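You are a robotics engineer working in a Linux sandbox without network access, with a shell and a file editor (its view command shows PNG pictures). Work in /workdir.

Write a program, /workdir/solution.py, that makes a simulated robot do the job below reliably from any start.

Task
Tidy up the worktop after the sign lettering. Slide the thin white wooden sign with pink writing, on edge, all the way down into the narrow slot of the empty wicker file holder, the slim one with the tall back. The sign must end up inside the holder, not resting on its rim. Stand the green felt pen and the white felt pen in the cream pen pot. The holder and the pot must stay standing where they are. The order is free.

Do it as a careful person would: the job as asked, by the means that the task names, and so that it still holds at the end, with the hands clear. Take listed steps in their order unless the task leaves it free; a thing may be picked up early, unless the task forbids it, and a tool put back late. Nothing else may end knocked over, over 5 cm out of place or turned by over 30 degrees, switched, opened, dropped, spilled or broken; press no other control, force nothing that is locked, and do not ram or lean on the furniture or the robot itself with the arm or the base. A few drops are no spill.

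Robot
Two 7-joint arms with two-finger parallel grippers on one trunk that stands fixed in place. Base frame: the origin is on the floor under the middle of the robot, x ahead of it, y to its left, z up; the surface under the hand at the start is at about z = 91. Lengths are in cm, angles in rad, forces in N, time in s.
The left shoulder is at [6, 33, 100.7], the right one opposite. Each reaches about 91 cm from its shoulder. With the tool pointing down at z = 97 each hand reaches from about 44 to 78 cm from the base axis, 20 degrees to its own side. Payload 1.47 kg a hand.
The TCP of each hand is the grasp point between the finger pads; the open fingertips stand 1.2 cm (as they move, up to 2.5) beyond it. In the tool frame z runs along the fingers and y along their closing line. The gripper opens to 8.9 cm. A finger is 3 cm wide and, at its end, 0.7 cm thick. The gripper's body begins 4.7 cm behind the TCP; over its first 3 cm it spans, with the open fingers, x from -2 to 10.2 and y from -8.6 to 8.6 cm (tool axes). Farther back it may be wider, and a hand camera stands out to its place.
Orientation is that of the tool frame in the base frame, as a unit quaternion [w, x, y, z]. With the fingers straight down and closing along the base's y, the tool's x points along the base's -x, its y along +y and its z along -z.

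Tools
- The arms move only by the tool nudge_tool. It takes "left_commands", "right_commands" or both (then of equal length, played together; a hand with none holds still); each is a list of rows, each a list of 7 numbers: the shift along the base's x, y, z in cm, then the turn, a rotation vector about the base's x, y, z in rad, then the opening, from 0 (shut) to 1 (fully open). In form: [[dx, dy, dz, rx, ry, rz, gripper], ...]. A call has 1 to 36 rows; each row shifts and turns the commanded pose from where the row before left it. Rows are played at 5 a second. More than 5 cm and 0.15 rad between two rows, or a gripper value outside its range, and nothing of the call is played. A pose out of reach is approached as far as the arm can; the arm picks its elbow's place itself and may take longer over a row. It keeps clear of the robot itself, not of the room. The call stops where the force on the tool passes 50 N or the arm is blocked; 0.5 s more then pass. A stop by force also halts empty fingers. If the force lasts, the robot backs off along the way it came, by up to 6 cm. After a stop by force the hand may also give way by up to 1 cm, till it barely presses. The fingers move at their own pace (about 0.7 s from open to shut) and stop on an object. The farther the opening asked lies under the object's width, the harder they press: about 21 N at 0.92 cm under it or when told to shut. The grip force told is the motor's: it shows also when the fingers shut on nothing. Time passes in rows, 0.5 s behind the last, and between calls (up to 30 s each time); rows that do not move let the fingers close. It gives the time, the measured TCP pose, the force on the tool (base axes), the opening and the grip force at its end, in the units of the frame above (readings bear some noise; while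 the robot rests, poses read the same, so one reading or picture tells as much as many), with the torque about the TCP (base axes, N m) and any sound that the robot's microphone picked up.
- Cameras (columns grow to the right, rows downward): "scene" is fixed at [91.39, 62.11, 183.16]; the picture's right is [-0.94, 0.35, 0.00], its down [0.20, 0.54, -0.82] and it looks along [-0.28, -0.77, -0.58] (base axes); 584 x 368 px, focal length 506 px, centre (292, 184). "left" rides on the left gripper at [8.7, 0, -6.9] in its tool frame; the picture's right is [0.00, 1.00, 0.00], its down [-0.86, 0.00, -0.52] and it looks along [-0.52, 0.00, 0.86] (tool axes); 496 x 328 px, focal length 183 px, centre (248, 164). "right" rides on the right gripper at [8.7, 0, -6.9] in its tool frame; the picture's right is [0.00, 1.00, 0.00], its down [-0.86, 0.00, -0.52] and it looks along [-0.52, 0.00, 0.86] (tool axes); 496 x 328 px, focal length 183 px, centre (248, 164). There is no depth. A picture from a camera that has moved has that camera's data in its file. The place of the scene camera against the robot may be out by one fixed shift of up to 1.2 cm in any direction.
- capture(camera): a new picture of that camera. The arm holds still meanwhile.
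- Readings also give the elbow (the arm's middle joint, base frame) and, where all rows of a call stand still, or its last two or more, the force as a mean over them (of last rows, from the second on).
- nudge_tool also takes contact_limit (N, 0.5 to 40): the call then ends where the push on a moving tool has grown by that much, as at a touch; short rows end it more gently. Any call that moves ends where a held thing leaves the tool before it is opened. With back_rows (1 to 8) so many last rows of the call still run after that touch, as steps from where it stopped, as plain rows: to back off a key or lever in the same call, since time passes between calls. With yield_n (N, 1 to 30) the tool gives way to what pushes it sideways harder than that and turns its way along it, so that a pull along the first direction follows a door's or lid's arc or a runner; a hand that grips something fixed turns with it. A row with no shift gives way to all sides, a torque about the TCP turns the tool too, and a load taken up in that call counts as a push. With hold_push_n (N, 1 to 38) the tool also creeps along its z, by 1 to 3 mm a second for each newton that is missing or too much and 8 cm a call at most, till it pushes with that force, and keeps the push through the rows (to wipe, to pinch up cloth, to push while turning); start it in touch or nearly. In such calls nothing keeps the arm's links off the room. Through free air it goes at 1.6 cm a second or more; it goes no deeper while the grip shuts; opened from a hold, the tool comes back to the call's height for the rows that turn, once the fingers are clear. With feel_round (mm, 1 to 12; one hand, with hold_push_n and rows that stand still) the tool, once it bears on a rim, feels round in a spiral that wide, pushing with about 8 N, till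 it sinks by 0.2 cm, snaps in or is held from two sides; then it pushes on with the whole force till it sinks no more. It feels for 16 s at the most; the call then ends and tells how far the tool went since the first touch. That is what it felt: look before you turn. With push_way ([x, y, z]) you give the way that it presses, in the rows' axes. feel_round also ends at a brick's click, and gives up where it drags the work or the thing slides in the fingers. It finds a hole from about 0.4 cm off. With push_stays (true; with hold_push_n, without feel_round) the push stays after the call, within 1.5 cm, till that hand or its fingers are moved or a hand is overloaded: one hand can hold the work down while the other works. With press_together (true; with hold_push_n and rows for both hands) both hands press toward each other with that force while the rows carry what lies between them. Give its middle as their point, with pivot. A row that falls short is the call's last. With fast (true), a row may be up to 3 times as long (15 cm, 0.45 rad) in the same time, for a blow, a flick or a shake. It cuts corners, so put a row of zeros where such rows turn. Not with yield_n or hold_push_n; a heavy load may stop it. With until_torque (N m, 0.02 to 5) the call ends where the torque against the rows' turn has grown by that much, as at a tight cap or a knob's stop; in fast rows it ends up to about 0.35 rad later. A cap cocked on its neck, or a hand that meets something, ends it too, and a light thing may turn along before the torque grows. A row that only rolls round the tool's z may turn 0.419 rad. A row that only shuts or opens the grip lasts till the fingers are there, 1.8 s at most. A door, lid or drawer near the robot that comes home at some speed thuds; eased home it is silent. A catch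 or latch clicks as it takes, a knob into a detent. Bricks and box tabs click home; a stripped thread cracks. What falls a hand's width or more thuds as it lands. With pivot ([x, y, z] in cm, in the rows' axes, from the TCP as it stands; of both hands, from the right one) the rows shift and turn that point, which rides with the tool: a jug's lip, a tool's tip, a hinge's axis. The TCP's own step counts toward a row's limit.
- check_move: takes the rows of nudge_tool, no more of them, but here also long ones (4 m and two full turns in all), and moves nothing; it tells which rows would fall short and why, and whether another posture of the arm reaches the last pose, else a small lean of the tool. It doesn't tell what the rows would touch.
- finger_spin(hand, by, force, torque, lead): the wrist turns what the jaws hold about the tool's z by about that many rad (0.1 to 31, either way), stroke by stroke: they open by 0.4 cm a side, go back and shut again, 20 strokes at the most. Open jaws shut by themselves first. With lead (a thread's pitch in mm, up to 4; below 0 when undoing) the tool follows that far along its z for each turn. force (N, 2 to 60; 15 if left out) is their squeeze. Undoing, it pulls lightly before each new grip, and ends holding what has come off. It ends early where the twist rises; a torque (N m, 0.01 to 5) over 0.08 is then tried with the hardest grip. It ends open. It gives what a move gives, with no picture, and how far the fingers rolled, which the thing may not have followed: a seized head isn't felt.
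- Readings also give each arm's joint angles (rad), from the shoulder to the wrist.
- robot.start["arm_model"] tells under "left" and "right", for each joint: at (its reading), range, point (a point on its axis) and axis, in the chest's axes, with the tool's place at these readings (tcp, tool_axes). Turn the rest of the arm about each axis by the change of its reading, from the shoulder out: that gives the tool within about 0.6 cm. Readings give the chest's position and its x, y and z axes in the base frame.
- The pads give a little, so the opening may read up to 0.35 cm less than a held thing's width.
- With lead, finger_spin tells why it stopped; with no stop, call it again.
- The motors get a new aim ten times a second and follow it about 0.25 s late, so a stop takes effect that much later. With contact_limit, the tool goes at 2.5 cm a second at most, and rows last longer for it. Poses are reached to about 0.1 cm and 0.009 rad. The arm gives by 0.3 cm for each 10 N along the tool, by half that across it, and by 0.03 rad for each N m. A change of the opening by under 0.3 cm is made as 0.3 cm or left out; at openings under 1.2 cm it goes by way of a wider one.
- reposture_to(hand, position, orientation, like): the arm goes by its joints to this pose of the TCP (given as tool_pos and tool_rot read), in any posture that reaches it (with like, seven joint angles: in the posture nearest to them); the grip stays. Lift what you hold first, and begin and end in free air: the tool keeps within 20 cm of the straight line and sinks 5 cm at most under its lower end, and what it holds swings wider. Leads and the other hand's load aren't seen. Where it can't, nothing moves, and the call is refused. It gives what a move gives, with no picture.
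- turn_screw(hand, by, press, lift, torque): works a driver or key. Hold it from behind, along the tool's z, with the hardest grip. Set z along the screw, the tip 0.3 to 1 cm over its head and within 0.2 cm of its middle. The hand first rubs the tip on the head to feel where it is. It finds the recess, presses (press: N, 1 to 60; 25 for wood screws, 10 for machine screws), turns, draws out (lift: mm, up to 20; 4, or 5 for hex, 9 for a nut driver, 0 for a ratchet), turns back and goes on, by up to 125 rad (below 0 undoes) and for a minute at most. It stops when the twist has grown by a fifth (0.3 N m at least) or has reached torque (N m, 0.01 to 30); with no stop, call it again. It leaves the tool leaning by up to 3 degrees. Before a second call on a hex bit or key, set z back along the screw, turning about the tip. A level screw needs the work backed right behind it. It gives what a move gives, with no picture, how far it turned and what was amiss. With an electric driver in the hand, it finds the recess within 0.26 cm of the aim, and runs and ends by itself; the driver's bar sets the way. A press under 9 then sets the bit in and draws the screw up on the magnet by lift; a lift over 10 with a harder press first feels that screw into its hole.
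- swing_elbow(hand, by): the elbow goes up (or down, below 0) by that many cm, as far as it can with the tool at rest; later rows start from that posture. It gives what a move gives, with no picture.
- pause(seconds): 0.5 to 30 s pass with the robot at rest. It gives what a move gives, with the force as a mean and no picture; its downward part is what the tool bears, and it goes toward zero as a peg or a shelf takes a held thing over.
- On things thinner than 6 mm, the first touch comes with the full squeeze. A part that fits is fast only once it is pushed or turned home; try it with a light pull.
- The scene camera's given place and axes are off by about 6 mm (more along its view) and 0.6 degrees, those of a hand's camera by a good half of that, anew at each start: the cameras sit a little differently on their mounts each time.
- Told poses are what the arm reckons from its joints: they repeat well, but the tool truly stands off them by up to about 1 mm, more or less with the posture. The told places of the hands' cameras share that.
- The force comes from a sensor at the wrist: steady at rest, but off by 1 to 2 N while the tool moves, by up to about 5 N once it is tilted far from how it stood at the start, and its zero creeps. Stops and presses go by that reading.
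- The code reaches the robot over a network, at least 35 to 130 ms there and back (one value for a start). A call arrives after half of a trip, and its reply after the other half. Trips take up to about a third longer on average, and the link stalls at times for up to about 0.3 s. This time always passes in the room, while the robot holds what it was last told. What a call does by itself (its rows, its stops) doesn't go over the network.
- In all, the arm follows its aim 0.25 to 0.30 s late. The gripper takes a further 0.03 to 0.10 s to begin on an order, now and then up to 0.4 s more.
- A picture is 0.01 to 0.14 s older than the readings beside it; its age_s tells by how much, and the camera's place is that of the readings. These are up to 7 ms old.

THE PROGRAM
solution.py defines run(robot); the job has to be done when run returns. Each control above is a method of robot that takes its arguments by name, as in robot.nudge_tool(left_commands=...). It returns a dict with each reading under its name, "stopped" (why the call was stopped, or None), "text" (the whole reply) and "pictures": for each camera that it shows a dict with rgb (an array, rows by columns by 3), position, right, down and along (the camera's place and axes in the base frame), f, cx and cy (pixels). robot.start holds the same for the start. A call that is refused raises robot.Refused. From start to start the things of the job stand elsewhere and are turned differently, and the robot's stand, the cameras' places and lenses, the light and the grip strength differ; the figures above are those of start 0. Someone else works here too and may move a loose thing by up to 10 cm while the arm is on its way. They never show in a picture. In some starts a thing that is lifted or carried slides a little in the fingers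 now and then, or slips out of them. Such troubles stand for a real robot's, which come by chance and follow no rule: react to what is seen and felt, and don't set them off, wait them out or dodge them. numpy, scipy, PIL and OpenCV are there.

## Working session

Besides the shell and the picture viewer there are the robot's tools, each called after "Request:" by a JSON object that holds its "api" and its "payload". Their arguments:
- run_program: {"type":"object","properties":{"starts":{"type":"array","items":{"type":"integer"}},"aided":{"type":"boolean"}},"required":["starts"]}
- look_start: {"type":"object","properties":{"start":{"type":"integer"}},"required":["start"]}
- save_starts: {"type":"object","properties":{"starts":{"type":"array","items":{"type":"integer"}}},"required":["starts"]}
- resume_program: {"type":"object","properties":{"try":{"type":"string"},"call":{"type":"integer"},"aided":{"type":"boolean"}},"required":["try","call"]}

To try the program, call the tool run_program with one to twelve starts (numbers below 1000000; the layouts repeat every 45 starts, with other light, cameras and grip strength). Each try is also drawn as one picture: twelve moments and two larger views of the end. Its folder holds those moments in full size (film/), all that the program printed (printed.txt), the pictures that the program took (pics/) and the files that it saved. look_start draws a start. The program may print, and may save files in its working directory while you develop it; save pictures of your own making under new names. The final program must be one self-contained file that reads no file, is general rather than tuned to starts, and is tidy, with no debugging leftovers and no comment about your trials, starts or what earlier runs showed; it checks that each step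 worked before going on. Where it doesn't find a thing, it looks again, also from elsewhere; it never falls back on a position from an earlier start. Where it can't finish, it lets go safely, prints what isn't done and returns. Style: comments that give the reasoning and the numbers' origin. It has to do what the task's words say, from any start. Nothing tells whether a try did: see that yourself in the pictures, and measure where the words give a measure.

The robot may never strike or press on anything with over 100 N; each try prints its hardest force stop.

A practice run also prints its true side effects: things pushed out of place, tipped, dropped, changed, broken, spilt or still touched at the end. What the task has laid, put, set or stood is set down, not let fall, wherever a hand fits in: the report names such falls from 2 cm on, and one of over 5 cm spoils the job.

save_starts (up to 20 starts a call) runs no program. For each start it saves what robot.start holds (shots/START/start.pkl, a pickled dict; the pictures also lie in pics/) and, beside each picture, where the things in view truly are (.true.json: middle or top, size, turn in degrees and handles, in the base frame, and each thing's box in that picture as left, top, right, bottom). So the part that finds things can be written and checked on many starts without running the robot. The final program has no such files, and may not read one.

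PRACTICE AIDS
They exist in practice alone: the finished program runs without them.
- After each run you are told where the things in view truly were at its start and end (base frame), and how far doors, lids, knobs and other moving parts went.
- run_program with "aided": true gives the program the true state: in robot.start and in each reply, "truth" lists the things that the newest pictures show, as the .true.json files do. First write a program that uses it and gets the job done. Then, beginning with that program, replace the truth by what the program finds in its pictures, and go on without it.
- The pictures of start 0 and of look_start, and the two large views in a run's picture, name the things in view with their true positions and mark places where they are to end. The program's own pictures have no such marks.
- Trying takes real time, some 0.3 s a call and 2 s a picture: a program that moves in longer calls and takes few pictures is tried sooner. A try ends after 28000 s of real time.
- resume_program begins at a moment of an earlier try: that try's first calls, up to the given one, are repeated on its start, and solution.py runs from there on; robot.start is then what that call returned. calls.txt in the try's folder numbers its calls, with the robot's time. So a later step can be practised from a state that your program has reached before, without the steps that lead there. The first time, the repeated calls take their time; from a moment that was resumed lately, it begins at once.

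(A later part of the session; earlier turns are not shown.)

```bash
cd /workdir; cat dev/src/d_plan.py dev/src/e_robot.py
```

```text
# ---------------------------------------------------------------- grips, places and ways

# A thing's pose where it rests, its pose clear above that, and how poor a choice the place is.
Place = namedtuple("Place", "low high cost")
# A way for an arm to hold a thing at a place: its postures clear above, and drawn back from the grip.
Visit = namedtuple("Visit", "place cost high back")
Move = namedtuple("Move", "cost hand grip take put")
LIFT = 5.0  # how far a thing goes straight up from the worktop


class Grip:
    """A way to hold a thing: the tool's pose in the thing's frame, and the fingers' widths.

    They come `gaping` wide, shut to `held`, and let go by opening to `loose`.
    """

    def __init__(self, pose, held, gaping, loose, cost):
        self.pose, self.held, self.gaping, self.loose, self.cost = pose, held, gaping, loose, cost

    def at(self, pose):
        """The same grip, as it really sits."""
        return Grip(pose, self.held, self.gaping, self.loose, 0)


def grip_at(tips, z, y, held, gaping, loose, cost):
    return Grip(aim(tips, z, y) @ shift((0, 0, -fingertip(held))), held, gaping, loose, cost)


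def sign_grips():
    """Grips on the hanger's neck, which stays above the holder's rim, and on the board's corners.

    On the neck the pads must keep off the sloping cord below, which would squeeze the sign out.
    """
    up, across = unit((CROWN - KNEE) * (0, 1, 1)), np.array([1.0, 0, 0])
    knee, grips = KNEE * (0, 1, 1), []
    for flip in (1, -1):
        for lean in np.radians(np.arange(-150, 101, 12.5)):
            # Shut across the neck's width; an edge of the 3 cm pads crosses it 0.3 cm above the knee.
            z = np.array([0, np.sin(lean), -np.cos(lean)])
            side = np.cross(across, z)
            slant = up @ side
            offset = 1.06 * slant * side if -up @ z > abs(slant) else 1.5 * np.sign(slant) * side + 0.75 * z
            grips.append(grip_at(knee + 0.3 * up + offset, z, flip * across, 2.7, 4.2, 3.6, 0.15 * lean ** 2))
        for lean in np.radians(np.arange(-60, 61, 15)):
            # Shut flat on the neck, which lets the hand come from along the board.
            z = np.sin(lean) * across - np.cos(lean) * up
            grips.append(grip_at(knee + 1.15 * up + 1.1 * z, z, flip * np.cross(up, across), 0.4, 2.0, 2.0, 1.5))
        for lean, end in itertools.product(np.radians([0, 30, 55, 80]), (1, -1)):
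            z = np.array([-end * np.sin(lean), 0, -np.cos(lean)])
            grips.append(grip_at((end * 7.9, 0, 7.2) + z, z, (0, flip, 0), 0.6, 2.6, 2.6, 1.0))
    return grips


def pen_grips():
    """Grips on a pen that lies with its x axis down, the fingertips just off the worktop. A hand that leans reaches farther.

    Held at its +z end, the fingers stay above the pot's rim when the pen stands on the pot's floor.
    The other grips serve to bring it to a better place. All let go narrowly, as other pens stand close by.
    """
    spots = [(PEN_HALF + 0.2 - lean, lean, 0) for lean in (0, 0.25, 0.5, 0.75, 1.0)]
    spots += [(at, lean, 1) for at, lean in itertools.product((0.5, 3.5, 5.5), (-1.0, -0.7, -0.35, 0, 0.35, 0.7, 1.0))
              if at < 5 or lean < 0]
    grips = []
    for (at, lean, cost), flip in itertools.product(spots, (1, -1)):
        z, x = np.array([np.cos(lean), 0, -np.sin(lean)]), np.array([np.sin(lean), 0, np.cos(lean)])
        tips = (PEN_RADIUS - 0.12, 0, at) - np.copysign(1.5, lean) * x  # their lowest corner is at that spot
        # Flipped, the hand's camera is on top at the pot, and sees the pen against the dark worktop.
        grips.append(grip_at(tips, z, (0, flip, 0), 1.0, 2.3, 1.7, cost + 6 * lean ** 2 + (flip > 0)))
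    return grips


def presses(shape, pose, way):
    """How fingertips can drag a lying thing along a way: on top of the board, or like a rake behind a pen.

    A rake that overhangs by more than 0.7 rad would wedge the pen against the worktop.
    """
    if shape is SIGN:
        width, bearings = 0, np.radians(np.arange(-120, 121, 30))
        spots = place(pose, [(x, np.sign(pose[Z, Y]) * BOARD[Y], z) for x in (-6.5, 0, 6.5) for z in (2, 6.5)])
        leans = (0.35, 0.7, 1.0) if abs(pose[Z, Y]) > 0.95 else ()
    else:
        behind = np.cross(pose[:3, Z], (0, 0, 1))
        behind *= -np.sign(behind @ way)
        width, bearings = 3.5, [np.arctan2(behind[Y], behind[X])]
        spots = place(pose, [(0, 0, z) for z in (-1.5, 0, 1.5)]) + 2 * behind + (0, 0, 0.15 - PEN_RADIUS)
        leans = (0, 0.35, 0.7) if -behind @ unit(way) > 0.9 else ()
    # The spot is where the fingertips' lowest corners go.
    return [Grip(inverse(pose) @ shift(spot) @ turn(Z, bearing) @ turn(Y, np.pi - lean)
                 @ shift((-1.5, 0, -fingertip(width))) @ turn(Z, roll), width, width, width, lean)
            for spot, bearing, lean, roll in itertools.product(spots, bearings, leans, (0, np.pi))]


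def lifts(shape, pose):
    """The places from which a thing can be lifted: a pen may be taken at either end."""
    alike = [pose, pose @ turn(X, np.pi)] if shape is PEN else [pose]
    return [Place(low, raised(low, LIFT), 0) for low in alike]


def slot_places(holder):
    """Where the sign may stand in the holder.

    The slot's floor is 19.7 by 7.2 cm and the tall back overhangs it by 1.3 cm, which
    leaves the 18 cm board little play; a little askew it has more. It enters 0.7 cm farther
    from the back, and more askew, as the mouth is wider. Tilted backward, it brings the
    neck 3 cm nearer to a hand that could not reach otherwise.
    """
    places = []
    # Degrees askew and tilted at the floor, the same at the mouth, and the cost.
    entries = ((14, 0, 19, 0, 0), (19, 0, 24, 0, 0.8), (7, 0, 12, 0, 1), (18, 4, 21, 11, 2.5), (16, 4, 11, 15, 2.5))
    for flip, way, (skew, tilt, skew_high, tilt_high, cost) in itertools.product((90, -90), (1, -1), entries):
        low = shift((0, -0.55, HOLDER_FLOOR)) @ turn(Z, np.radians(flip + way * skew)) @ turn(X, np.radians(-tilt))
        high = shift((0, -1.25, RIM + 1.2)) @ turn(Z, np.radians(flip + way * skew_high)) @ turn(X, np.radians(-tilt_high))
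        places.append(Place(holder @ low, holder @ high, cost))
    return places


def crowded(gap, upright):
    """The cost of passing close by a pen in the pot; an upright one falls at the least touch."""
    return 6 * np.maximum(1 - gap / (1.0 if upright else 0.5), 0) ** 2


def pot_places(pot, standing):
    """Where a pen may stand in the pot: the places that leave most room to the pens in it.

    Best it leans straight outward on the rim with its foot near the middle. The farther
    out the foot is, the sooner the pen rolls along the rim and knocks the others over.
    """
    found, axis = [], np.array([(0, 0, z) for z in range(15)])
    # How far out the pen is at the floor and at the rim, and the cost. It touches the rim at 3.25 cm.
    slants = ((0.7, 3.05, 0), (1.2, 3.05, 0), (0, 3.05, 0.2), (-1.5, 3.05, 1), (1.6, 3.05, 1.6), (2.4, 2.4, 3))
    for bearing, (foot, mouth, cost) in itertools.product(np.radians(np.arange(0, 360, 15)), slants):
        low = np.array([foot, 0, POT_FLOOR + 0.05])
        pose = shift(pot[:3, 3]) @ turn(Z, bearing) @ aim(low, (mouth, 0, POT_HEIGHT) - low, (0, 1, 0))
        for pen in standing:
            swept = place(inverse(pen), place(pose, axis)[:, None] + axis)
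            cost += crowded(PEN.gap(swept).min() - PEN_RADIUS, pen[Z, Z] > 0.998)
        found.append((cost, pose @ shift((0, 0, PEN_HALF))))
    rolls = turn(Z, np.radians(np.arange(0, 360, 12)))
    return [Place(low, raised(low, 2 * PEN_HALF + 1.2), cost)
            for cost, pose in sorted(found, key=lambda result: result[0])[:60] for low in pose @ rolls]


def thing_boxes(shape, pose):
    if shape is HOLDER:
        return [box(pose, (-5.9, -12.1, 0), (-4.7, 12.1, RIM)), box(pose, (4.7, -12.1, 0), (5.9, 12.1, RIM)),
                box(pose, (-5.9, -12.1, 0), (5.9, -10.9, RIM)), box(pose, (-5.7, 8.4, 0), (5.7, 11.8, BACK_TOP))]
    if shape is POT:  # four bars that make an octagon
        return [box(pose @ turn(Z, k * np.pi / 4), (-POT_RADIUS, -1.7, 0), (POT_RADIUS, 1.7, POT_HEIGHT))
                for k in range(4)]
    if shape is SIGN:
        return [box(pose, (-BOARD[X], -BOARD[Y], 0), BOARD), box(pose, (-5, 0, BOARD[Z]), (5, 3.4, 15.3))]
    return [box(pose, (-PEN_RADIUS, -PEN_RADIUS, -PEN_HALF), (PEN_RADIUS, PEN_RADIUS, PEN_HALF))]


def thing_balls(shape, pose):
    """A carried thing as balls."""
    if shape is SIGN:
        points = [(x, 0, z) for x in np.linspace(-8.3, 8.3, 7) for z in (0.7, 4.2, 7.8)] + [(-4, 1, 11), (4, 1, 11)]
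    else:
        points = [(0, 0, z) for z in np.linspace(-6.5, 6.5, 7)]
    return np.c_[place(pose, points), np.ones(len(points))]


def room(poses, balls, obstacles):
    """Least gap between the obstacles and balls that ride with each of the poses."""
    centres = place(poses, balls[:, :3])
    return np.min([(box_gap(obstacle, centres) - balls[:, 3]).min(-1) for obstacle in obstacles], 0)


def drawn_back(tool):
    """The pose from which the fingers go straight to a grip, and to which they leave it."""
    return raised(tool, 1.5) @ shift((0, 0, -5))


def cramped(gap):
    """The cost of passing things closely."""
    return 0.7 * np.maximum(2 - gap, 0) ** 2 + 4 * np.maximum(0.8 - gap, 0)


def promising(hand, lows, highs, costs, balls, obstacles):
    """Indices of the tool poses in reach where the hand alone has room: the best few from each direction."""
    far = np.maximum(stretch(hand, lows), stretch(hand, highs))
    index = np.flatnonzero(far < np.linalg.norm(UPPER) + np.linalg.norm(FORE))
    if not len(index):
        return []
    gap = room(lows[index], balls, obstacles)
    rank = costs[index] + cramped(gap) + 0.3 * np.maximum(far[index] - 60, 0)
    best = {}
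    for i in index[gap > 0.2][np.argsort(rank[gap > 0.2])]:
        best.setdefault(tuple(np.round(lows[i, :3, 1:3] * (1, 4)).ravel()), []).append(i)
    return [i for similar in best.values() for i in similar[:3]]


def visits(hand, grip, places, balls, obstacles):
    """The ways for an arm to hold a thing at places, such that it can go straight up, and straight back."""
    lows, highs, costs = map(np.array, zip(*places))
    lows, highs = lows @ grip.pose, highs @ grip.pose
    index, chosen = [], []
    for i in promising(hand, lows, highs, costs, balls, obstacles):
        q = postures(hand, lows[i])
        if len(q):
            q = q[clearance(hand, q, balls, obstacles) > 0.2]
        for _ in range(5):  # the easiest postures that differ clearly
            if len(q):
                index.append(i)
                chosen.append(q[0])
                q = q[np.abs(q - q[0]).max(1) > 0.45]
    if not index:
        return []
    up, can_rise = follow(hand, np.array(chosen), highs[index], 4)
    out, can_leave = follow(hand, np.array(chosen), drawn_back(lows[index]), 2)
    paths = np.concatenate([up, out], 1)
    gap = clearance(hand, paths, balls, obstacles).min(1)
    cost = costs[index] + strain(paths).max(1) + cramped(gap)
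    return [Visit(places[index[k]], cost[k], up[k, -1], out[k, -1])
            for k in np.flatnonzero(can_rise & can_leave & (gap > 0.2))]


def leaving_room(places, takes, obstacles):
    """Places in the pot, each with the cost of the best one that it leaves to a second pen and the hand that brings that."""
    lows, _, costs = map(np.array, zip(*places))
    tools = np.array([lows @ grip.pose for _, grip in takes])
    far = np.array([stretch(hand, lows @ grip.pose) for hand, grip in takes])
    ranks = np.array([costs + grip.cost + min(take.cost for take in takes[hand, grip]) for hand, grip in takes])
    balls = hand_balls(next(iter(takes))[1].loose)
    ranks += 0.1 * np.maximum(far - 59, 0) ** 2 + cramped(room(tools, balls, obstacles))
    _, samples, spots = np.unique(lows[:, :3, 3].round(3), axis=0, return_index=True, return_inverse=True)
    # The best hands for each spot; a spot's places differ only in how the pen is rolled.
    best = [np.argsort(np.where(spots.ravel() == k, ranks, np.inf), None)[:30] for k in range(len(samples))]
    ranks, tools = ranks.ravel()[best], tools.reshape(-1, 4, 4)[best]
    axes = place(lows[samples], [(0, 0, z) for z in range(-7, 8)])
    left = np.array([(ranks + cramped(room(tools, balls, thing_boxes(PEN, first)))
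                      + crowded(PEN.gap(place(inverse(first), axes)).min(1, keepdims=True) - PEN_RADIUS, False)).min()
                     for first in lows[samples]])
    return [spot._replace(cost=spot.cost + more) for spot, more in zip(places, left[spots.ravel()] - left.min())]


def easiest(takes, puts):
    """The move of least cost, given the visits for each hand and grip at its two ends; None if there is none."""
    moves = [Move(take.cost + put.cost + grip.cost + 0.15 * np.abs(take.high - put.high).sum(), hand, grip, take, put)
             for hand, grip in takes for take in takes[hand, grip] for put in puts.get((hand, grip), [])]
    return min(moves, key=lambda move: move.cost, default=None)


def cheapest_way(hand, nodes, balls, obstacles, toll, patience):
    """The way from the first posture to the second through the others, with 3 cm of room or as much as the ends have.

    Stretches are tested only as they come up, for `patience` rounds; None if no way is clear by then.
    `toll` tells what it costs besides to pass each of some tool poses.
    """
    gaps = clearance(hand, nodes, balls, obstacles)
    nodes = np.vstack([nodes[:2], nodes[2:][in_range(nodes[2:]) & (gaps[2:] > min(1.5, gaps[:2].min()))]])
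    tools = tool_at(hand, nodes)
    tolls, measures = toll(tools), np.c_[nodes, tools[:, :3, 3] / 15]  # 15 cm take about as long as a radian
    spans = np.linalg.norm(measures[:, None] - measures, axis=-1) + 0.15
    costs, tested = spans * (1 + (tolls[:, None] + tolls) / 2), np.eye(len(nodes), dtype=bool)
    for _ in range(patience):
        total, before = dijkstra(costs, indices=0, return_predecessors=True)
        if total[1] > 1e5:
            break
        way = [1]
        while way[0]:
            way.insert(0, before[way[0]])
        untested = [(a, b) for a, b in zip(way, way[1:]) if not tested[a, b]]
        if not untested:
            return nodes[way]
        for a, b in untested:
            passed = np.linspace(nodes[a], nodes[b], int(np.linalg.norm(nodes[a] - nodes[b]) / 0.03) + 3)
            needed = np.minimum((gaps[:2] - 0.3 + 3 * np.linalg.norm(passed[:, None] - nodes[:2], axis=-1)).min(1), 3)
            clear = (clearance(hand, passed, balls, obstacles) > needed).all()
            costs[a, b] = costs[b, a] = spans[a, b] * (1 + toll(tool_at(hand, passed)).mean()) if clear else 1e6
            tested[a, b] = tested[b, a] = True
    return None


def route(hand, start, goal, balls, obstacles, toll):
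    """Postures that lead from start to goal, out of a wide net; with a toll to pay, out of ever finer ones after it."""
    chance, count = np.random.default_rng(0), 250
    line = start + chance.uniform(-0.2, 1.2, (count, 1)).clip(0, 1) * (goal - start)
    aside = np.c_[chance.normal(0, 8, (count, 2)), chance.uniform(-15, 25, count).clip(0)]
    shifted = follow(hand, line, shift(aside) @ tool_at(hand, line), 4)[0][:, -1]
    nodes = np.vstack([start, goal, shifted, line + chance.normal(0, 0.45, line.shape)])
    way = cheapest_way(hand, nodes, balls, obstacles, toll, 2000)
    if way is None:
        raise Trouble(f"there is no clear way for the {hand} arm")
    for spread in (0.2, 0.1, 0.05) if toll(tool_at(hand, way)).any() else ():
        at = chance.uniform(0, len(way) - 1, 100)
        line = way[at.astype(int)] + (at % 1)[:, None] * np.diff(way, axis=0)[at.astype(int)]
        near = line + chance.normal(0, spread, line.shape) * chance.uniform(0, 1, (100, 1))
        better = cheapest_way(hand, np.vstack([start, goal, way[1:-1], near]), balls, obstacles, toll, 120)
        way = way if better is None else better
    return way


# ---------------------------------------------------------------- driving the robot

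class Arms:
    """The robot's controls, with the latest readings and what each hand is told to do."""

    def __init__(self, robot):
        self.robot, self.readings = robot, robot.start
        self.asked = dict.fromkeys(HANDS, FULL_OPEN)
        self.holding = None  # the hand that holds something
        self.mounts = {name: np.zeros(6) for name in ("scene",) + HANDS}

    def joints(self, hand):
        return np.array(self.readings[hand + "_joint angles"], float)

    def width(self, hand):
        return float(self.readings[hand + "_opening"])

    def tool(self, hand):
        w, x, y, z = self.readings[hand + "_tool_rot"]
        pose = shift(self.readings[hand + "_tool_pos"])
        pose[:3, :3] = Rotation.from_quat([x, y, z, w]).as_matrix()
        return pose

    def view(self, name, picture=None):
        if picture is None:
            picture = self.robot.capture(camera=name)["pictures"][name]
        balls = [arm_balls(hand, self.joints(hand), hand_balls(self.width(hand))) for hand in HANDS]
        return View(name, picture, self.mounts, [np.concatenate(part) for part in zip(*balls)])

    def views(self):
        return [self.view(name) for name in self.mounts]

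    def _call(self, control, **arguments):
        """Runs a control and tells why it was stopped, if it was."""
        try:
            self.readings = getattr(self.robot, control)(**arguments)
        except self.robot.Refused as refusal:
            raise Trouble(f"{control} was refused: {refusal}") from None
        # The thinnest grip reads 0.4 cm, and fingers that are told to shut do so once the thing is gone.
        if self.holding and self.width(self.holding) < 0.15:
            self.holding = None
            raise Trouble("it slipped out of the fingers")
        return self.readings["stopped"]

    def wait(self, seconds):
        self._call("pause", seconds=seconds)

    def set_fingers(self, hand, width):
        self.asked[hand] = width
        self._call("nudge_tool", **{hand + "_commands": [[0.0] * 6 + [width / FULL_OPEN]] * 3})

    def straight(self, hand, goal, step=1.5, touch=None):
        """A straight move in rows of `step` cm. With `touch` (N) it ends at a touch; tells if it was stopped."""
        way, spin = difference(self.tool(hand), goal)
        count = int(max(np.linalg.norm(way) / step, np.linalg.norm(spin) / (0.05 * step))) + 1
        row = (np.r_[way, spin] / count).tolist() + [self.asked[hand] / FULL_OPEN]
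        options = {"contact_limit": touch} if touch else {}
        for done in range(0, count, 36):
            if self._call("nudge_tool", **{hand + "_commands": [row] * min(count - done, 36)}, **options):
                return True
        return False

    def wipe(self, hand, way):
        """Moves along a level way at 2.5 cm a second or a little more, pressing down with 5 N."""
        count = min(int(np.linalg.norm(way) / 0.5) + 1, 36)
        row = (way / count).tolist() + [0.0, 0.0, 0.0, self.asked[hand] / FULL_OPEN]
        self._call("nudge_tool", **{hand + "_commands": [row] * count}, hold_push_n=5, push_way=[0, 0, -1])

    def along(self, hand, way):
        """Goes through postures in steps so short that the arm keeps to the line between them.

        A load moves at most 4 cm a step, which keeps it too slow to be flung far if it slips.
        """
        for start, end in zip(way, way[1:]):
            count = int(np.abs(end - start).max() / 0.6) + 1
            if hand == self.holding:
                passed = tool_at(hand, np.linspace(start, end, 11))[:, :3, 3]
                count = int(max(np.abs(end - start).max() / 0.3, np.linalg.norm(np.diff(passed, axis=0), axis=1).sum() / 4)) + 1
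            for q in np.linspace(start, end, count + 1)[1:]:
                pose = tool_at(hand, q)
                x, y, z, w = Rotation.from_matrix(pose[:3, :3]).as_quat().tolist()
                stopped = self._call("reposture_to", hand=hand, position=pose[:3, 3].tolist(),
                                     orientation=[w, x, y, z], like=q.tolist())
                if stopped:
                    raise Trouble(f"the {hand} arm was stopped: {stopped}")
```

```bash
cd /workdir; cat dev/src/f_scene.py
```

```text
# ---------------------------------------------------------------- what is where

VESSELS = {"green pen": "pot", "white pen": "pot", "sign": "holder"}  # the job: what goes where
REDS = ("red pen 1", "red pen 2")  # these stand in the pot already

# How a thing can rest: its pose then, the heights at which to cut through it, and how far it may lean (rad).
Stance = namedtuple("Stance", "pose heights lean")
UPRIGHT = np.eye(4)
STANCES = {
    HOLDER: [Stance(UPRIGHT, (2, 10, 18, 27), 0)],
    POT: [Stance(UPRIGHT, (2, 8), 0)],
    PEN: [Stance(shift((0, 0, PEN_RADIUS)) @ turn(Y, np.pi / 2), (PEN_RADIUS,), 0)],
    # Fallen, the sign lies flat on its writing, or on its back, propped up 12 degrees by the hanger, or leans on a thing.
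    SIGN: [Stance(UPRIGHT, (1.5, 4, 7), 0),
           Stance(shift((0, 4.25, BOARD[Y])) @ turn(X, np.pi / 2), (0.5,), 0),
           Stance(shift((0, -4.25, BOARD[Y])) @ turn(X, np.radians(-78)), (0.7, 1.3, 1.9), 0)]
          + [Stance(shift((0, 0, 0.15)) @ turn(X, lean), (1, 3, 5), 0.3) for lean in (-0.7, -0.3, 0.3, 0.7)],
}
# Likely slides and turns of a held thing between the pads, in the tool's axes.
IN_HAND = np.array([0.5, 0.1, 0.5, 0.03, 0.2, 0.05])


def shape_of(name):
    return {"holder": HOLDER, "pot": POT, "sign": SIGN}.get(name, PEN)


def colour_of(name):
    return {"holder": "pale", "pot": "pale", "sign": "white"}.get(name, name.split()[0])


def disc(radius, step, z):
    """A grid of points that fills a level circle."""
    points = np.stack(np.meshgrid(*[np.arange(-radius, radius + step / 2, step)] * 2, [z]), -1).reshape(-1, 3)
    return points[np.linalg.norm(points[:, :2], axis=1) <= radius + step / 4]


def remoteness(points):
    """Level distance from the nearer shoulder. The fingers reach 69 cm straight down, and 90 cm leaning."""
    return np.min([np.linalg.norm(points[..., :2] - at[:2], axis=-1) for at in SHOULDER.values()], 0)


def settle(views, name, pose, others, play, lean=0):
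    """Fits a thing that rests on the worktop, free to slide by about `play` cm and to turn."""
    pivot = shift(pose[:3, 3]) @ turn(Z, np.arctan2(pose[Y, X], pose[X, X]))
    freedom = np.array([play, play, 0, lean, 0, play / 10])
    return fit(views, shape_of(name), colour_of(name), pose, others, freedom, pivot)[:2]


class Scene:
    def __init__(self):
        self.poses = {}  # where each thing was last seen
        self.stowed = set()  # the things known to be in their vessels
        self.handled = set()  # the things that have been lifted
        self.doubted = {}  # where a thing failed to show at a close look
        self.bare = np.zeros((0, 2))  # places that are surely bare worktop
        self.inland = np.zeros(floor_grid(1.0).shape[:2])  # how far each place lies from the worktop's edge

    def map_worktop(self, speckles, views):
        """Takes the worktop to be the bare patches, the things, and all gaps under 24 cm wide between them."""
        self.bare = speckles[filled(views, "pale", np.c_[speckles, np.full(len(speckles), TOP)], self.things()) < 0.1]
        grid = floor_grid(1.0)[..., :2]
        known = KDTree(np.vstack([self.bare] + [pose[:2, 3] for pose in self.poses.values()] + [(0, 0)]))
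        wide = np.pad(grid, ((13, 13), (13, 13), (0, 0)), "reflect", reflect_type="odd")
        inland = distance_transform_edt(known.query(wide)[0] < 12)[13:-13, 13:-13] - 9  # patches reach 3 cm out
        self.inland = np.minimum(inland, 92 - remoteness(grid))  # out of reach is as bad as the floor

    def risk(self, points):
        """How likely a thing that falls from points is to be lost: it scatters more from higher up."""
        inland = map_coordinates(self.inland, (points - floor_grid(1.0)[0, 0])[:, :2].T, order=1, mode="nearest")
        return np.exp(np.minimum(-inland / (4 + 0.4 * (points[:, Z] - TOP).clip(0)), 1))

    def things(self, without=()):
        return [(shape_of(name), pose) for name, pose in self.poses.items() if name not in without]

    def boxes(self, without=()):
        return [part for shape, pose in self.things(without) for part in thing_boxes(shape, pose)]

    def contents(self, vessel):
        """Names of the things that are in a vessel."""
        return [name for name in self.poses if VESSELS.get(name, "pot") == vessel and (name in self.stowed or name in REDS)]

    def find(self, name, views, near=False):
        """Looks for a thing on the worktop, everywhere or near where it was; tells whether it is there.

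        A thing shows more than 0.7 of its outline in clear pictures, and chance likenesses under 0.5.
        """
        shape, old = shape_of(name), self.poses.get(name)
        others = self.things([name] + self.contents(name))
        found = []
        if old is not None:
            pose, share = settle(views, name, old, others, 0.5)
            found.append((share + 0.07, pose))  # where pictures leave a doubt, it has not moved
        # The sign falls over only when it is handled.
        for stance in STANCES[shape] if name in self.handled else STANCES[shape][:1]:
            for guess in guesses(views, shape, colour_of(name), stance, others, old if near else None):
                pose, share = settle(views, name, guess, others, 2, stance.lean)
                found.append((share - stance.lean / 5, pose))
        share, pose = max(found, key=lambda result: result[0])
        note('find', name, share, pose, np.array([f[0] for f in found[:1] + sorted(found[1:], key=lambda f: -f[0])[:2]]))
        if share < 0.55:
            return False
        if old is not None and shape is PEN and pose[:3, Z] @ old[:3, Z] < 0:
            pose = pose @ turn(X, np.pi)  # keeps the ends' names
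        self.poses[name] = shift(pose[:3, 3]) if shape is POT else pose
        return True

    def find_in_pot(self, name, views):
        """Tries all lines from the pot's floor through its mouth for a pen; tells whether it is there."""
        pot = self.poses["pot"][:3, 3]
        feet, mouth = pot + disc(2.8, 0.8, POT_FLOOR), pot + disc(3.3, 0.3, POT_HEIGHT)
        feet, mouth = np.repeat(feet, len(mouth), 0), np.tile(mouth, (len(feet), 1))
        lines = feet[:, None] + unit(mouth - feet)[:, None] * np.array([6, 8, 9.8, 11, 12, 12.8, 13.6])[:, None]

        def in_sight(eye):
            """Not behind the wall, and not in line with the rim, which looks like a white streak itself."""
            depth = pot[Z] + POT_HEIGHT - lines[..., Z:]
            at_rim = lines + (eye - lines) * depth / (eye[Z] - lines[..., Z:]).clip(0.1)
            out = np.linalg.norm((at_rim - pot)[..., :2], axis=-1)
            return (out < 3.3) | ((out > 4.6) & (depth[..., 0] < 0))

        others = self.things([name, "pot"] + self.contents("pot"))
        score = streaks(views, colour_of(name), lines, 1.1, (POT, self.poses["pot"]), others, in_sight)
        for other in set(self.contents("pot")) - {name}:
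            score[(PEN.gap(place(inverse(self.poses[other]), lines[:, 3:])) < 0.4).any(1)] = 0
        best = score.argmax()
        if score[best] < 0.21:
            note('inpot', name, score[best])
            return False
        weights = np.maximum(score - 0.8 * score[best], 0) * (np.linalg.norm(mouth - mouth[best], axis=1) < 0.8)
        foot, through = np.average(feet, 0, weights), np.average(mouth, 0, weights)
        # The wall hides the foot, so it is found only to about 1.3 cm. But a pen that is
        # clear of the rim stands upright, and one that leans mostly keeps its foot where it was set.
        likely = [np.r_[through[:2], foot[Z]]] if np.linalg.norm((through - pot)[:2]) < 2.5 else []
        likely += list(place(self.poses[name], [(0, 0, -PEN_HALF)])) if name in self.poses else []
        foot = next((spot for spot in likely if np.linalg.norm(spot - foot) < 1.3), foot)
        self.poses[name] = aim(foot, through - foot, (0, 1, 0)) @ shift((0, 0, PEN_HALF))
        note('inpot', name, score[best], self.poses[name])
        return True

    def find_in_holder(self, views):
        """Looks into the slot for the board's top edge, as deep as it is when the sign stands or leans on the floor."""
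        poses = np.array([self.poses["holder"] @ shift((x, 0, z)) @ turn(Z, np.radians(yaw))
                          for x in np.arange(-3.9, 4, 0.3) for z in (0, HOLDER_FLOOR) for yaw in range(66, 115, 3)])
        lines = place(poses, [(x, 0, BOARD[Z]) for x in range(-7, 8)])

        def in_sight(eye):
            sight = lines[..., None, :] + unit(eye - lines)[..., None, :] * np.arange(0.5, 30)[:, None]
            return np.all([box_gap(wall, sight).min(-1) > 0.6 for wall in thing_boxes(HOLDER, self.poses["holder"])], 0)

        score = streaks(views, "white", lines, 0.8, (HOLDER, self.poses["holder"]), [], in_sight)
        note('inholder', score.max())
        return score.max() > 0.11

    def in_vessel(self, name, views):
        if VESSELS[name] not in self.poses:
            return False
        return self.find_in_holder(views) if name == "sign" else self.find_in_pot(name, views)

    def survey(self, views, carried=None):
        """Finds all things anew, and which of them are stowed; returns the names of those that do not show."""
        for name in ("holder", "pot"):
            if not self.find(name, views):
                self.poses.pop(name, None)
        for name in REDS:
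            self.poses.pop(name, None)
        for name in ("sign",) + REDS + ("green pen", "white pen"):
            if name in REDS:
                if "pot" in self.poses:
                    self.find_in_pot(name, views)
            elif name != carried and not (name in self.stowed and self.in_vessel(name, views)):
                if name in self.stowed:
                    self.stowed.remove(name)
                    self.poses.pop(name, None)
                if not self.find(name, views):
                    self.poses.pop(name, None)
                    if name in self.handled and self.in_vessel(name, views):
                        self.stowed.add(name)
        return {"holder", "pot", *VESSELS} - self.poses.keys() - self.stowed

    def gone(self, name, views):
        """Whether some picture shows a third or more of a thing's place to be empty."""
        return missing(views, shape_of(name), colour_of(name), self.poses[name], self.things([name])) > 0.33

    def confirm(self, name, views, covered=False):
        """Measures a thing again and returns how it has to be moved from where it was thought to be.

        More than 1.2 cm is beyond the errors of measuring, so someone has moved it. Shade can make
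        a thing seem to be gone: that is believed where the hand has it `covered`, or once a survey
        has found it in the same place again.
        """
        old = self.poses[name]
        if not (self.find(name, views, near=True) or covered) and self.gone(name, views):
            doubted, self.doubted[name] = self.doubted.get(name), old
            if doubted is None or apart(doubted, old)[0] > 1.2:
                raise Trouble(f"the {name} does not show where it was")
        distance, angle = apart(old, self.poses[name])
        if distance > 1.2 or angle > 0.15:
            raise Trouble(f"the {name} has been moved by {distance:.0f} cm")
        return self.poses[name] @ inverse(old)

    def confirm_hold(self, name, views, pads):
        """Measures a thing that hangs in the fingers; it may have slid or swung between the pads."""
        old, others = self.poses[name], self.things([name])
        found = []
        for slide, swing in [(0, 0), (1.5, 0), (-1.5, 0)] + [(0, sign * 0.2 * k) for k in range(1, 8) for sign in (1, -1)]:
            guess = pads @ shift((slide, 0, 0)) @ turn(Y, swing) @ inverse(pads) @ old
            pose, share, _ = fit(views, shape_of(name), colour_of(name), guess, others, IN_HAND, pads)
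            found.append((share + (0.07 if slide == swing == 0 else 0), pose))
            if found[0][0] > 0.62:
                break
        share, pose = max(found, key=lambda result: result[0])
        corners = shape_of(name).corners[0]
        slid = np.linalg.norm(place(pose, corners) - place(old, corners), axis=1).max()
        # A white thing in front of pale walls shows few edges, and chance likenesses are then
        # as good. So a poor fit counts only if the thing is seen to be gone from where it was.
        needed = 0.35 if self.gone(name, views) else 0.62
        note('hold', name, share, pose, len(found), slid, missing(views, shape_of(name), colour_of(name), old, others))
        if slid > 0.5 and share > needed:  # a smaller slide is within the errors of measuring
            self.poses[name] = pose

    def goals(self, name):
        vessel = VESSELS[name]
        if vessel not in self.poses:
            raise Stuck(f"the {vessel} was not found")
        if name == "sign":
            return slot_places(self.poses[vessel])
        return pot_places(self.poses[vessel], [self.poses[pen] for pen in self.contents(vessel)])

    def rests(self, name, stance):
        """Places on bare worktop to set a thing down in a stance; first those near it and far from the edge."""
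        shape, chance, count = shape_of(name), np.random.default_rng(0), 600
        if not len(self.bare):
            return []
        spots = np.unique(self.bare.round(), axis=0)
        middles = np.c_[chance.choice(spots, count), np.full(count, TOP)]
        poses = shift(middles) @ turn(Z, chance.uniform(0, 2 * np.pi, count)) @ stance
        balls, ground = thing_balls(shape, np.eye(4)), KDTree(spots)
        # Bare patches are 6 cm wide and 4 cm apart.
        good = ground.query(place(poses, balls[:, :3])[..., :2])[0].max(1) < 3
        good &= room(poses, balls, self.boxes([name]) + [MAST]) > 3
        costs = 0.03 * apart(poses, self.poses[name])[0] + 6 * self.risk(middles + (0, 0, LIFT))
        return [Place(poses[i], raised(poses[i], LIFT), costs[i]) for i in np.argsort(costs) if good[i]]

    def drags(self, name):
        """Straight, free ways over the worktop for a lying thing; first those that end within easy reach, in the open."""
        pose, obstacles = self.poses[name], self.boxes([name]) + [MAST]
        balls, found = thing_balls(shape_of(name), np.eye(4)), []
        for bearing, length in itertools.product(np.radians(np.arange(0, 360, 20)), (6, 12, 18, 26)):
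            way = length * np.array([np.cos(bearing), np.sin(bearing), 0])
            passed = shift(np.linspace(NONE, way, 10)) @ pose
            gaps, (start, end) = room(passed, balls, obstacles), place(passed[[0, -1]], balls[:, :3])
            if gaps.min() > min(gaps[0] - 0.3, 1.5) and self.risk(end).mean() < max(0.6, self.risk(start).mean()):
                cost = 0.15 * max(remoteness(end).max() - 60, 0) + 0.3 * max(9 - gaps[-1], 0) + 0.03 * length
                found.append(Place(pose, passed[-1], cost + 3 * self.risk(end + (0, 0, LIFT)).mean()))
        return sorted(found, key=lambda drag: drag.cost)
```

```bash
cd /workdir; cat dev/src/g_job.py dev/src/z_dev.py; cat dev/x10.py
```

```text
# ---------------------------------------------------------------- the job

def lookout(hand, x, y, z, yaw, pitch):
    """A tool pose `pitch` degrees up from straight down, camera on top; given for the left arm."""
    side = 1 if hand == "left" else -1
    return shift((x, side * y, z)) @ turn(Z, np.radians(side * yaw)) @ turn(Y, np.radians(180 - pitch)) @ turn(Z, np.pi)


# Lookouts high over the things: from the side, from the front, and from where an idle arm waits.
# Their turns differ widely, which the calibration needs.
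PARK = (38, 44, 135, -40, 70)
LOOKOUTS = ((44, 24, 127, 90, 10), (48, 16, 132, 0, 55), PARK)
ELSEWHERE = ((64, 22, 134, -10, 45), (56, 42, 132, 10, 30), PARK)
WORKTOP = box(np.eye(4), (20, -200, 0), (200, 200, TOP))
UNSEEN = box(np.eye(4), (20, -200, 0), (200, 200, TOP + BACK_TOP))  # where anything might stand
TRIES = 15  # for each thing; being stuck counts as three


class Job:
    def __init__(self, robot):
        self.arms, self.scene = Arms(robot), Scene()
        self.grips = {name: sign_grips() if name == "sign" else pen_grips() for name in VESSELS}
        self.carried = self.grip = None  # name of the held thing, and the grip on it as last measured
        self.balked = []  # places that a thing would not go down to

    # -------- moving and looking

    def obstacles(self, hand, without=(), parked=False):
        other = OTHER[hand]
        q = postures(other, lookout(other, *PARK))[0] if parked else self.arms.joints(other)
        return arm_boxes(other, q) + self.scene.boxes(without)

    def track(self):
        """Moves the carried thing's known pose along with the hand."""
        if self.arms.holding:
            self.scene.poses[self.carried] = self.arms.tool(self.arms.holding) @ inverse(self.grip.pose)

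    def travel(self, hand, goal):
        """Takes an arm to a posture. A carried thing keeps low and well inside the worktop's edge, in case it slips."""
        balls, without, load = hand_balls(self.arms.width(hand)), [], None
        if self.arms.holding == hand:
            load = thing_balls(shape_of(self.carried), inverse(self.grip.pose))
            balls, without = np.vstack([balls, load]), [self.carried]

        def toll(tools):
            if load is None:
                return np.zeros(len(tools))
            return 12 * self.scene.risk(place(tools, load[:, :3]).mean(1))

        floor = WORKTOP if "holder" in self.scene.poses else UNSEEN
        way = route(hand, self.arms.joints(hand), goal, balls, self.obstacles(hand, without) + [floor], toll)
        self.arms.along(hand, way)
        self.track()

    def go_to(self, hand, spot):
        pose = lookout(hand, *spot)
        if apart(self.arms.tool(hand), pose)[0] > 1:
            self.travel(hand, postures(hand, pose)[0])

    def tour(self, lookouts):
        """Pictures from each free hand at the lookouts, and from the scene camera; the arms end parked."""
        views = []
        for hand in sorted(HANDS, key=lambda h: abs(self.arms.tool(h)[Y, 3])):
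            if hand == self.arms.holding:
                views.append(self.arms.view(hand))
                continue
            for spot in lookouts:
                try:
                    self.go_to(hand, spot)
                    views.append(self.arms.view(hand))
                except Trouble as trouble:
                    print(f"A lookout is left out: {trouble}.")
        return views + [self.arms.view("scene")]

    def survey(self, views):
        carried = self.carried if self.arms.holding else None
        if self.scene.survey(views, carried):
            self.scene.survey(views + self.tour(ELSEWHERE), carried)

    def begin(self):
        """Lifts both hands over the things, calibrates the cameras and finds everything."""
        arms = self.arms
        views = [arms.view(name, picture) for name, picture in arms.robot.start["pictures"].items()]
        for hand in HANDS:
            tool = arms.tool(hand)
            arms.straight(hand, raised(tool, max(TOP + BACK_TOP + 5 - tool[Z, 3], 0)), 3)
            arms.set_fingers(hand, 0)
        views += self.tour(LOOKOUTS)
        speckles = calibrate(views, arms.mounts)
        self.survey(views)
        self.scene.map_worktop(speckles, views)

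    # -------- planning

    def ways(self, name, places, holds, taking):
        """The visits to the places for each (hand, grip) that has any."""
        obstacles = {hand: self.obstacles(hand, [name], parked=True) for hand in HANDS}
        found = {}
        for hand, grip in holds if places else ():
            balls = hand_balls(grip.gaping if taking else grip.loose)
            if some := visits(hand, grip, places, balls, obstacles[hand]):
                found[hand, grip] = some
        return found

    def holds(self, name):
        return list(itertools.product(HANDS, self.grips[name]))

    def goals(self, name):
        """The places for a thing in its vessel, with regard to what comes after it and to where it would not go down."""
        scene, goals = self.scene, self.scene.goals(name)
        for later in VESSELS.keys() & scene.poses.keys() - scene.stowed - {name}:
            if VESSELS[later] == VESSELS[name] and (takes := self.takes(later, scene.poses[later])):
                goals = leaving_room(goals, takes, scene.boxes([name, later]))
        for balked in self.balked:
            goals = [goal._replace(cost=goal.cost + 3 * np.allclose(goal.low, balked, atol=0.7)) for goal in goals]
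        return goals

    def plan(self, name, takes, indirect):
        """The easiest move into the thing's vessel, and True; None if there is none.

        If no grip serves at both ends and `indirect` allows it: the easiest move to a
        bare place from which another grip does, and False.
        """
        goals = self.goals(name)
        if move := easiest(takes, self.ways(name, goals, takes, False)):
            return move, True
        puts = self.ways(name, goals, self.holds(name), False) if indirect and takes else {}
        for stance in STANCES[shape_of(name)][:3] if puts else ():
            found = []
            for rest in self.scene.rests(name, stance.pose):
                move = easiest(takes, self.ways(name, [rest], takes, False))
                if move and (onward := easiest(self.ways(name, lifts(shape_of(name), rest.low), puts, True), puts)):
                    found.append((move.cost + onward.cost, move))
                    if len(found) == 8:
                        break
            if found:
                return min(found, key=lambda result: result[0])[1], False
        return None

    def takes(self, name, pose):
        return self.ways(name, lifts(shape_of(name), pose), self.holds(name), True)

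    def plan_drag(self, name):
        """The hand, its press and its visit for the best drag after which there is a plan, or else for the best of all."""
        possible = []
        for drag in self.scene.drags(name):
            grips = presses(shape_of(name), drag.low, difference(drag.low, drag.high)[0])
            ways = self.ways(name, [drag], list(itertools.product(HANDS, grips)), True)
            if choices := [(hand, grip, visit) for hand, grip in ways for visit in ways[hand, grip]]:
                possible.append(min(choices, key=lambda choice: choice[1].cost + choice[2].cost))
                if self.plan(name, self.takes(name, drag.high), True):
                    return possible[-1]
        if not possible:
            raise Stuck("the fingers can neither grip it nor drag it nearer")
        return possible[0]

    # -------- taking and putting

    def approach(self, name, hand, grip, visit):
        """Brings the fingers in front of a grip, looks once more, and returns the tool's pose for the grip."""
        self.scene.poses[name] = visit.place.low
        self.go_to(OTHER[hand], PARK)
        self.arms.set_fingers(hand, grip.gaping)
        self.travel(hand, visit.back)
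        self.scene.confirm(name, self.arms.views())
        return self.scene.poses[name] @ grip.pose

    def drag(self, name):
        """Draws a lying thing that no grip serves for to a better place."""
        arms, (hand, grip, visit) = self.arms, self.plan_drag(name)
        goal, way = self.approach(name, hand, grip, visit), difference(visit.place.low, visit.place.high)[0]
        note('drag', name, self.scene.poses[name], way, goal)
        if not arms.straight(hand, raised(goal, 1), 0.8, 4):
            arms.straight(hand, raised(goal, -1), 0.2, 3)
        if abs(arms.tool(hand)[Z, 3] - goal[Z, 3]) < 0.6:
            arms.wipe(hand, way)
            self.scene.poses[name] = shift(way) @ self.scene.poses[name]
        note('dragged', name, self.scene.poses[name], arms.readings[hand + '_contact_force'])
        arms.straight(hand, drawn_back(raised(arms.tool(hand), 1)), 0.8)

    def measure_hold(self, views):
        hand = self.arms.holding
        self.track()
        tool = self.arms.tool(hand)
        self.scene.confirm_hold(self.carried, views, tool @ shift((0, 0, fingertip(self.arms.width(hand)) - 1)))
        self.grip = self.grip.at(inverse(self.scene.poses[self.carried]) @ tool)

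    def take(self, name, move):
        arms, scene, hand, grip = self.arms, self.scene, move.hand, move.grip
        goal = self.approach(name, hand, grip, move.take)
        try:
            if arms.straight(hand, goal @ shift((0, 0, -3))) or arms.straight(hand, goal, 0.5, 4):
                grip.cost += 1
                raise Trouble("the fingers met something on the way to it")
            scene.confirm(name, arms.views(), covered=True)  # someone may have moved it while the fingers came
            arms.set_fingers(hand, 0)
            note('shut', name, arms.width(hand), arms.readings[hand + '_contact_force'])
            if abs(arms.width(hand) - grip.held) > 0.23 + 0.1 * grip.held:
                grip.cost += 1
                raise Trouble(f"the fingers shut to {arms.width(hand):.1f} cm, not to {grip.held}")
        except Trouble:
            arms.set_fingers(hand, grip.gaping)
            arms.straight(hand, drawn_back(goal))
            raise
        arms.holding, self.carried, self.grip = hand, name, grip
        scene.handled.add(name)
        arms.straight(hand, raised(goal, LIFT), 0.8)

    def lower(self, goal):
        """Lowers the held thing toward a pose until it touches; tells how high above that pose it is then."""
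        arms, hand = self.arms, self.arms.holding
        tool = goal @ self.grip.pose
        # The force reads up to 2 N wrong in motion, so the last stretch, with the finer limit, is slow.
        touched = arms.straight(hand, raised(tool, 0.7), 0.5, 2.5) or arms.straight(hand, raised(tool, -1.2), 0.12, 1.5)
        self.track()
        note('down', self.carried, touched, self.scene.poses[self.carried], arms.tool(hand)[:3, 3] - tool[:3, 3], arms.readings[hand + '_contact_force'])
        return arms.tool(hand)[Z, 3] - tool[Z, 3] if touched else -np.inf

    def let_go(self):
        hand, self.arms.holding, self.carried = self.arms.holding, None, None
        self.arms.set_fingers(hand, self.grip.loose)
        self.arms.straight(hand, drawn_back(self.arms.tool(hand)), 0.8)

    def put(self, visit, vessel):
        """Sets the held thing down in a vessel, or on the worktop if that is None."""
        arms, scene, hand, name = self.arms, self.scene, self.arms.holding, self.carried
        self.travel(hand, visit.high)
        views, planned = arms.views(), self.grip.pose
        self.measure_hold(views)
        distance, angle = apart(planned, self.grip.pose)
        if distance > 2.5 or angle > 0.2:
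            raise Trouble("it has slid in the fingers")
        moved = scene.confirm(vessel, views) if vessel else np.eye(4)
        high = moved @ visit.place.high @ self.grip.pose
        arms.straight(hand, high, 0.8)
        if apart(arms.tool(hand), high)[0] > 0.5:
            self.balked.append(visit.place.low)
            raise Trouble("the arm does not get over the place")
        height = self.lower(moved @ visit.place.low)
        try:
            if abs(height) > 1:
                self.balked.append(visit.place.low)
                raise Trouble("it did not come to rest at the right depth")
            if vessel:  # on the worktop beside a vessel that has been moved, the touch would feel the same
                scene.confirm(vessel, arms.views())
        except Trouble:
            arms.straight(hand, high, 0.8)
            raise
        self.let_go()

    def stow(self, name, indirect):
        """Brings a thing one move nearer to its vessel, from the worktop or from the hand."""
        arms, scene = self.arms, self.scene
        if not arms.holding:
            if name not in scene.poses:
                raise Stuck("it was not found")
            plan = self.plan(name, self.takes(name, scene.poses[name]), indirect)
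            if not plan and indirect:
                return self.drag(name)
            if not plan:
                raise Stuck("no grip serves to bring it there in one move")
            move = plan[0]
            note('plan', move.cost, move.hand, move.grip.held, move.grip.pose[:3, 2], move.take.back, move.put.high)
            self.take(name, move)
        hand = arms.holding
        self.measure_hold(arms.views())
        plan = self.plan(name, {(hand, self.grip): [Visit(None, 0, arms.joints(hand), None)]}, True)
        if not plan:
            raise Stuck("this grip does not serve to bring it there")
        move, final = plan
        note('plan2', move.cost, final, move.put.high, move.put.place.low[:3, 3])
        self.put(move.put, VESSELS[name] if final else None)
        if final:
            scene.stowed.add(name)

    def plan_aside(self):
        """A visit that sets the held thing on bare worktop, as nearly the way it rests as the grip allows; or None."""
        hand, name, shape = self.arms.holding, self.carried, shape_of(self.carried)
        balls = hand_balls(self.grip.loose)
        for share in (0, 0.15, 0.3, 0.5, 1):  # of the way from how it rests to how it hangs
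            up = (1 - share) * STANCES[shape][0].pose[Z, :3] + share * self.scene.poses[name][Z, :3]
            stance = inverse(aim(NONE, up, (0.1, 1, 0)))
            lowest = place(stance, np.concatenate(shape.corners))[:, Z].min()
            fingers = (place(stance @ self.grip.pose, balls[:, :3])[:, Z] - 1.2 * balls[:, 3]).min()
            for rest in self.scene.rests(name, raised(stance, -min(lowest, fingers))) if fingers > lowest - 0.8 else ():
                if ways := self.ways(name, [rest], [(hand, self.grip)], False):
                    return min(ways[hand, self.grip], key=lambda visit: visit.cost)
        return None

    def set_aside(self):
        """Empties the hand: on bare worktop if it can, or else straight down on what is below."""
        arms, name = self.arms, self.carried
        for _ in range(3):
            try:
                if arms.holding and (visit := self.plan_aside()):
                    self.put(visit, None)
            except Trouble as trouble:
                print(f"In setting the {name} aside: {trouble}.")
        if arms.holding:
            arms.straight(arms.holding, raised(arms.tool(arms.holding), -40), 0.5, 2.5)
            self.let_go()

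    def recover(self, afresh):
        """After a trouble: lets things settle, gets the hands clear of them and looks at everything again.

        To begin `afresh`, what is still held is set aside first.
        """
        arms, scene, name = self.arms, self.scene, self.carried
        arms.wait(1.5)
        self.track()
        if arms.holding and afresh:
            self.set_aside()
        for hand in HANDS:
            if hand != arms.holding and arms.tool(hand)[Z, 3] < TOP + 20:
                arms.straight(hand, raised(arms.tool(hand), LIFT), 0.8, 4)
        if name and not arms.holding:
            self.carried = None
            del scene.poses[name]
            scene.find(name, arms.views())  # so that the arms keep off it on their way
        self.survey(self.tour(LOOKOUTS))

    def work(self):
        """Stows the things in turn. One that gives trouble waits for the others, unless it is in the hand."""
        tries, troubles = Counter(), 0  # the troubles in a row
        while waiting := [name for name in VESSELS if name not in self.scene.stowed and tries[name] < TRIES]:
            name = self.carried if self.carried in waiting else min(waiting, key=tries.__getitem__)
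            try:
                if troubles:
                    self.recover(afresh=troubles % 3 == 0 or self.carried != name)
                if name not in self.scene.stowed:
                    self.stow(name, tries[name] > 0 or len(waiting) == 1)
                    self.survey(self.tour(LOOKOUTS))  # takes out of `stowed` what does not show in its vessel
                tries[name], troubles = tries[name] + 1, 0
            except Trouble as trouble:
                print(f"The {name}: {trouble}.")
                note('TROUBLE', name)
                weight = 3 if isinstance(trouble, Stuck) else 1
                tries[name], troubles = tries[name] + weight, troubles + weight

    def finish(self):
        """Leaves the hands empty and clear of the things."""
        for hand in sorted(HANDS, key=lambda hand: hand != self.arms.holding):
            try:
                self.set_aside()
                self.go_to(hand, PARK)
            except Trouble as trouble:
                print(f"In finishing: {trouble}.")


def run(robot):
    job = Job(robot)
    try:
        job.begin()
        job.work()
    except Trouble as trouble:
        print(f"Stopped: {trouble}.")
    job.finish()
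    for name, vessel in VESSELS.items():
        if name not in job.scene.stowed:
            print(f"Not done: the {name} is not in the {vessel}.")
    note('RESULT', job.scene.stowed)


# ---- development harness (not part of the final program)
import pickle, time, traceback
np.set_printoptions(precision=2, suppress=True, linewidth=220)
_S = {'truth': [], 't': 0, 'log': [], 'calls': 0, 'st': None}
def _fmt(a):
    if isinstance(a, np.ndarray) and a.shape == (4, 4):
        return f"<{a[:3,3]} x{a[:3,0]} z{a[:3,2]}>"
    return f"{a:.2f}" if isinstance(a, float) else str(a)
def _tr(kind):
    return [f"{t['centre']} y{t['yaw']} t{t['tilt']}" for t in _S['truth'] if t['name'] == kind and 'centre' in t]
def note(*a):
    line = f"[{_S['calls']}|{_S['t']:.0f}] " + ' '.join(_fmt(x) for x in a)
    if len(a) > 1 and isinstance(a[1], str) and _S['truth']:
        kind = {'sign': 'wooden plaque', 'holder': 'leaflet basket', 'pot': 'pen pot'}.get(a[1], 'felt pen')
        P = [x for x in a if isinstance(x, np.ndarray) and x.shape == (4, 4)]
        T = [t for t in _S['truth'] if t['name'] == kind and 'centre' in t]
        if P and T:
            c = place(P[0], [{'sign': (0, 1.675, 7.66), 'holder': (0, 0, 14.8), 'pot': (0, 0, 5)}.get(a[1], (0, 0, 0))])[0]
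            t = min(T, key=lambda t: np.linalg.norm(c - t['centre']))
            line += f"  ERR {c - t['centre']} true yaw {t['yaw']} tilt {t['tilt']}"
        elif T: line += f"  TRUE {_tr(kind)}"
    print(line, flush=True)
class _Proxy:
    def __init__(s, r): s._r = r; s.start = r.start; s.Refused = r.Refused; _S['st'] = r.start; _S['truth'] = r.start.get('truth', [])
    def __getattr__(s, n):
        def f(**k):
            _S['calls'] += 1
            out = getattr(s._r, n)(**k)
            _S['truth'] = out.get('truth', _S['truth']); _S['t'] = out.get('t', _S['t'])
            if n == 'capture': _keep(k['camera'], out['pictures'][k['camera']])
            elif 't' in out:
                _S['st'] = out
                if out.get('stopped'): print('   stopped:', out['stopped'][:110])
            return out
        return f
def _keep(name, pic):
    _S['log'].append(dict(name=name, pic=pic, truth=_S['truth'], call=_S['calls'], st={k: v for k, v in _S['st'].items() if k not in ('pictures', 'arm_model', 'truth', 'text')}))
_run, _print, _events = run, print, []
def print(*a, **k):
    s = ' '.join(map(str, a)); _print(s, flush=True)
    if s[:1] not in '[ ': _events.append(f"{_S['t']:.0f}s " + s[-400:].replace('it slipped out of the fingers', 'SLIP'))
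    elif '] drag ' in s: _events.append('DRAG')
    elif '] plan2' in s and 'False' in s: _events.append('REST')
def _verdict():
    T = [t for e in _S['log'][-7:] for t in e['truth'] if 'centre' in t]; last = lambda n: [t for t in T if t['name'] == n][-1:]
    out = []
    for pot in last('pen pot'):
        pens = {tuple(np.round(t['centre'])): t for t in T if t['name'] == 'felt pen'}.values()
        out += [f"r{np.linalg.norm((np.array(t['centre']) - pot['centre'])[:2]):.1f}t{min(t['tilt'], 180 - t['tilt']):.0f}" for t in pens]
    for h in last('leaflet basket'):
        for t in last('wooden plaque'):
            out.append(f"sign{place(inverse(shift((*h['centre'][:2], TOP)) @ turn(Z, np.radians(h['yaw']))), [t['centre']])[0].round(1)} t{t['tilt']}")
    return ' '.join(out)
def run(robot):
    p = _Proxy(robot); t = time.process_time()
    for c, pic in robot.start['pictures'].items(): _keep(c, pic)
    try: _run(p)
    except Exception: print(traceback.format_exc()[-900:])
    finally: pickle.dump(_S['log'], open('log.pkl', 'wb'))
    _print(' ' * 3000, '|'.join(_events), '\nEND', _verdict(), 'cpu', round(time.process_time() - t), 'pics', len(_S['log']))

# fault injection: drop each thing once, late in the carry
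_rng = None; _dropped = set(); _along = Arms.along; _job = []
_init = Job.__init__
def _i(self, robot):
    global _rng
    _init(self, robot); _job.append(self); _rng = np.random.default_rng(int(abs(robot.start['pictures']['scene']['rgb'].astype(int).sum())))
Job.__init__ = _i
def _drop(self, hand):
    _dropped.add(_job[0].carried); _events.append(f'INJ({self.tool(hand)[:3, 3].round()})')
    self.robot.nudge_tool(**{hand + '_commands': [[0.0] * 6 + [(self.width(hand) + 1.0) / FULL_OPEN]] * 3})
    self.set_fingers(hand, 0)
def _al(self, hand, way):
    n = _job[0].carried
    if hand != self.holding or n in _dropped or n not in INJECT: return _along(self, hand, way)
    q = np.concatenate([np.linspace(a, b, 20) for a, b in zip(way, way[1:])]); d = np.r_[0, np.cumsum(np.linalg.norm(np.diff(tool_at(hand, q)[:, :3, 3], axis=0), axis=1))]
    k = min(np.searchsorted(d, _rng.uniform(0.45, 1.08) * d[-1]), len(q) - 1)
    _along(self, hand, list(way[:k // 20 + 1]) + [q[k]]); _drop(self, hand); _along(self, hand, [q[k]] + list(way[k // 20 + 1:]))
Arms.along = _al
INJECT = ('green pen', 'white pen', 'sign')
```

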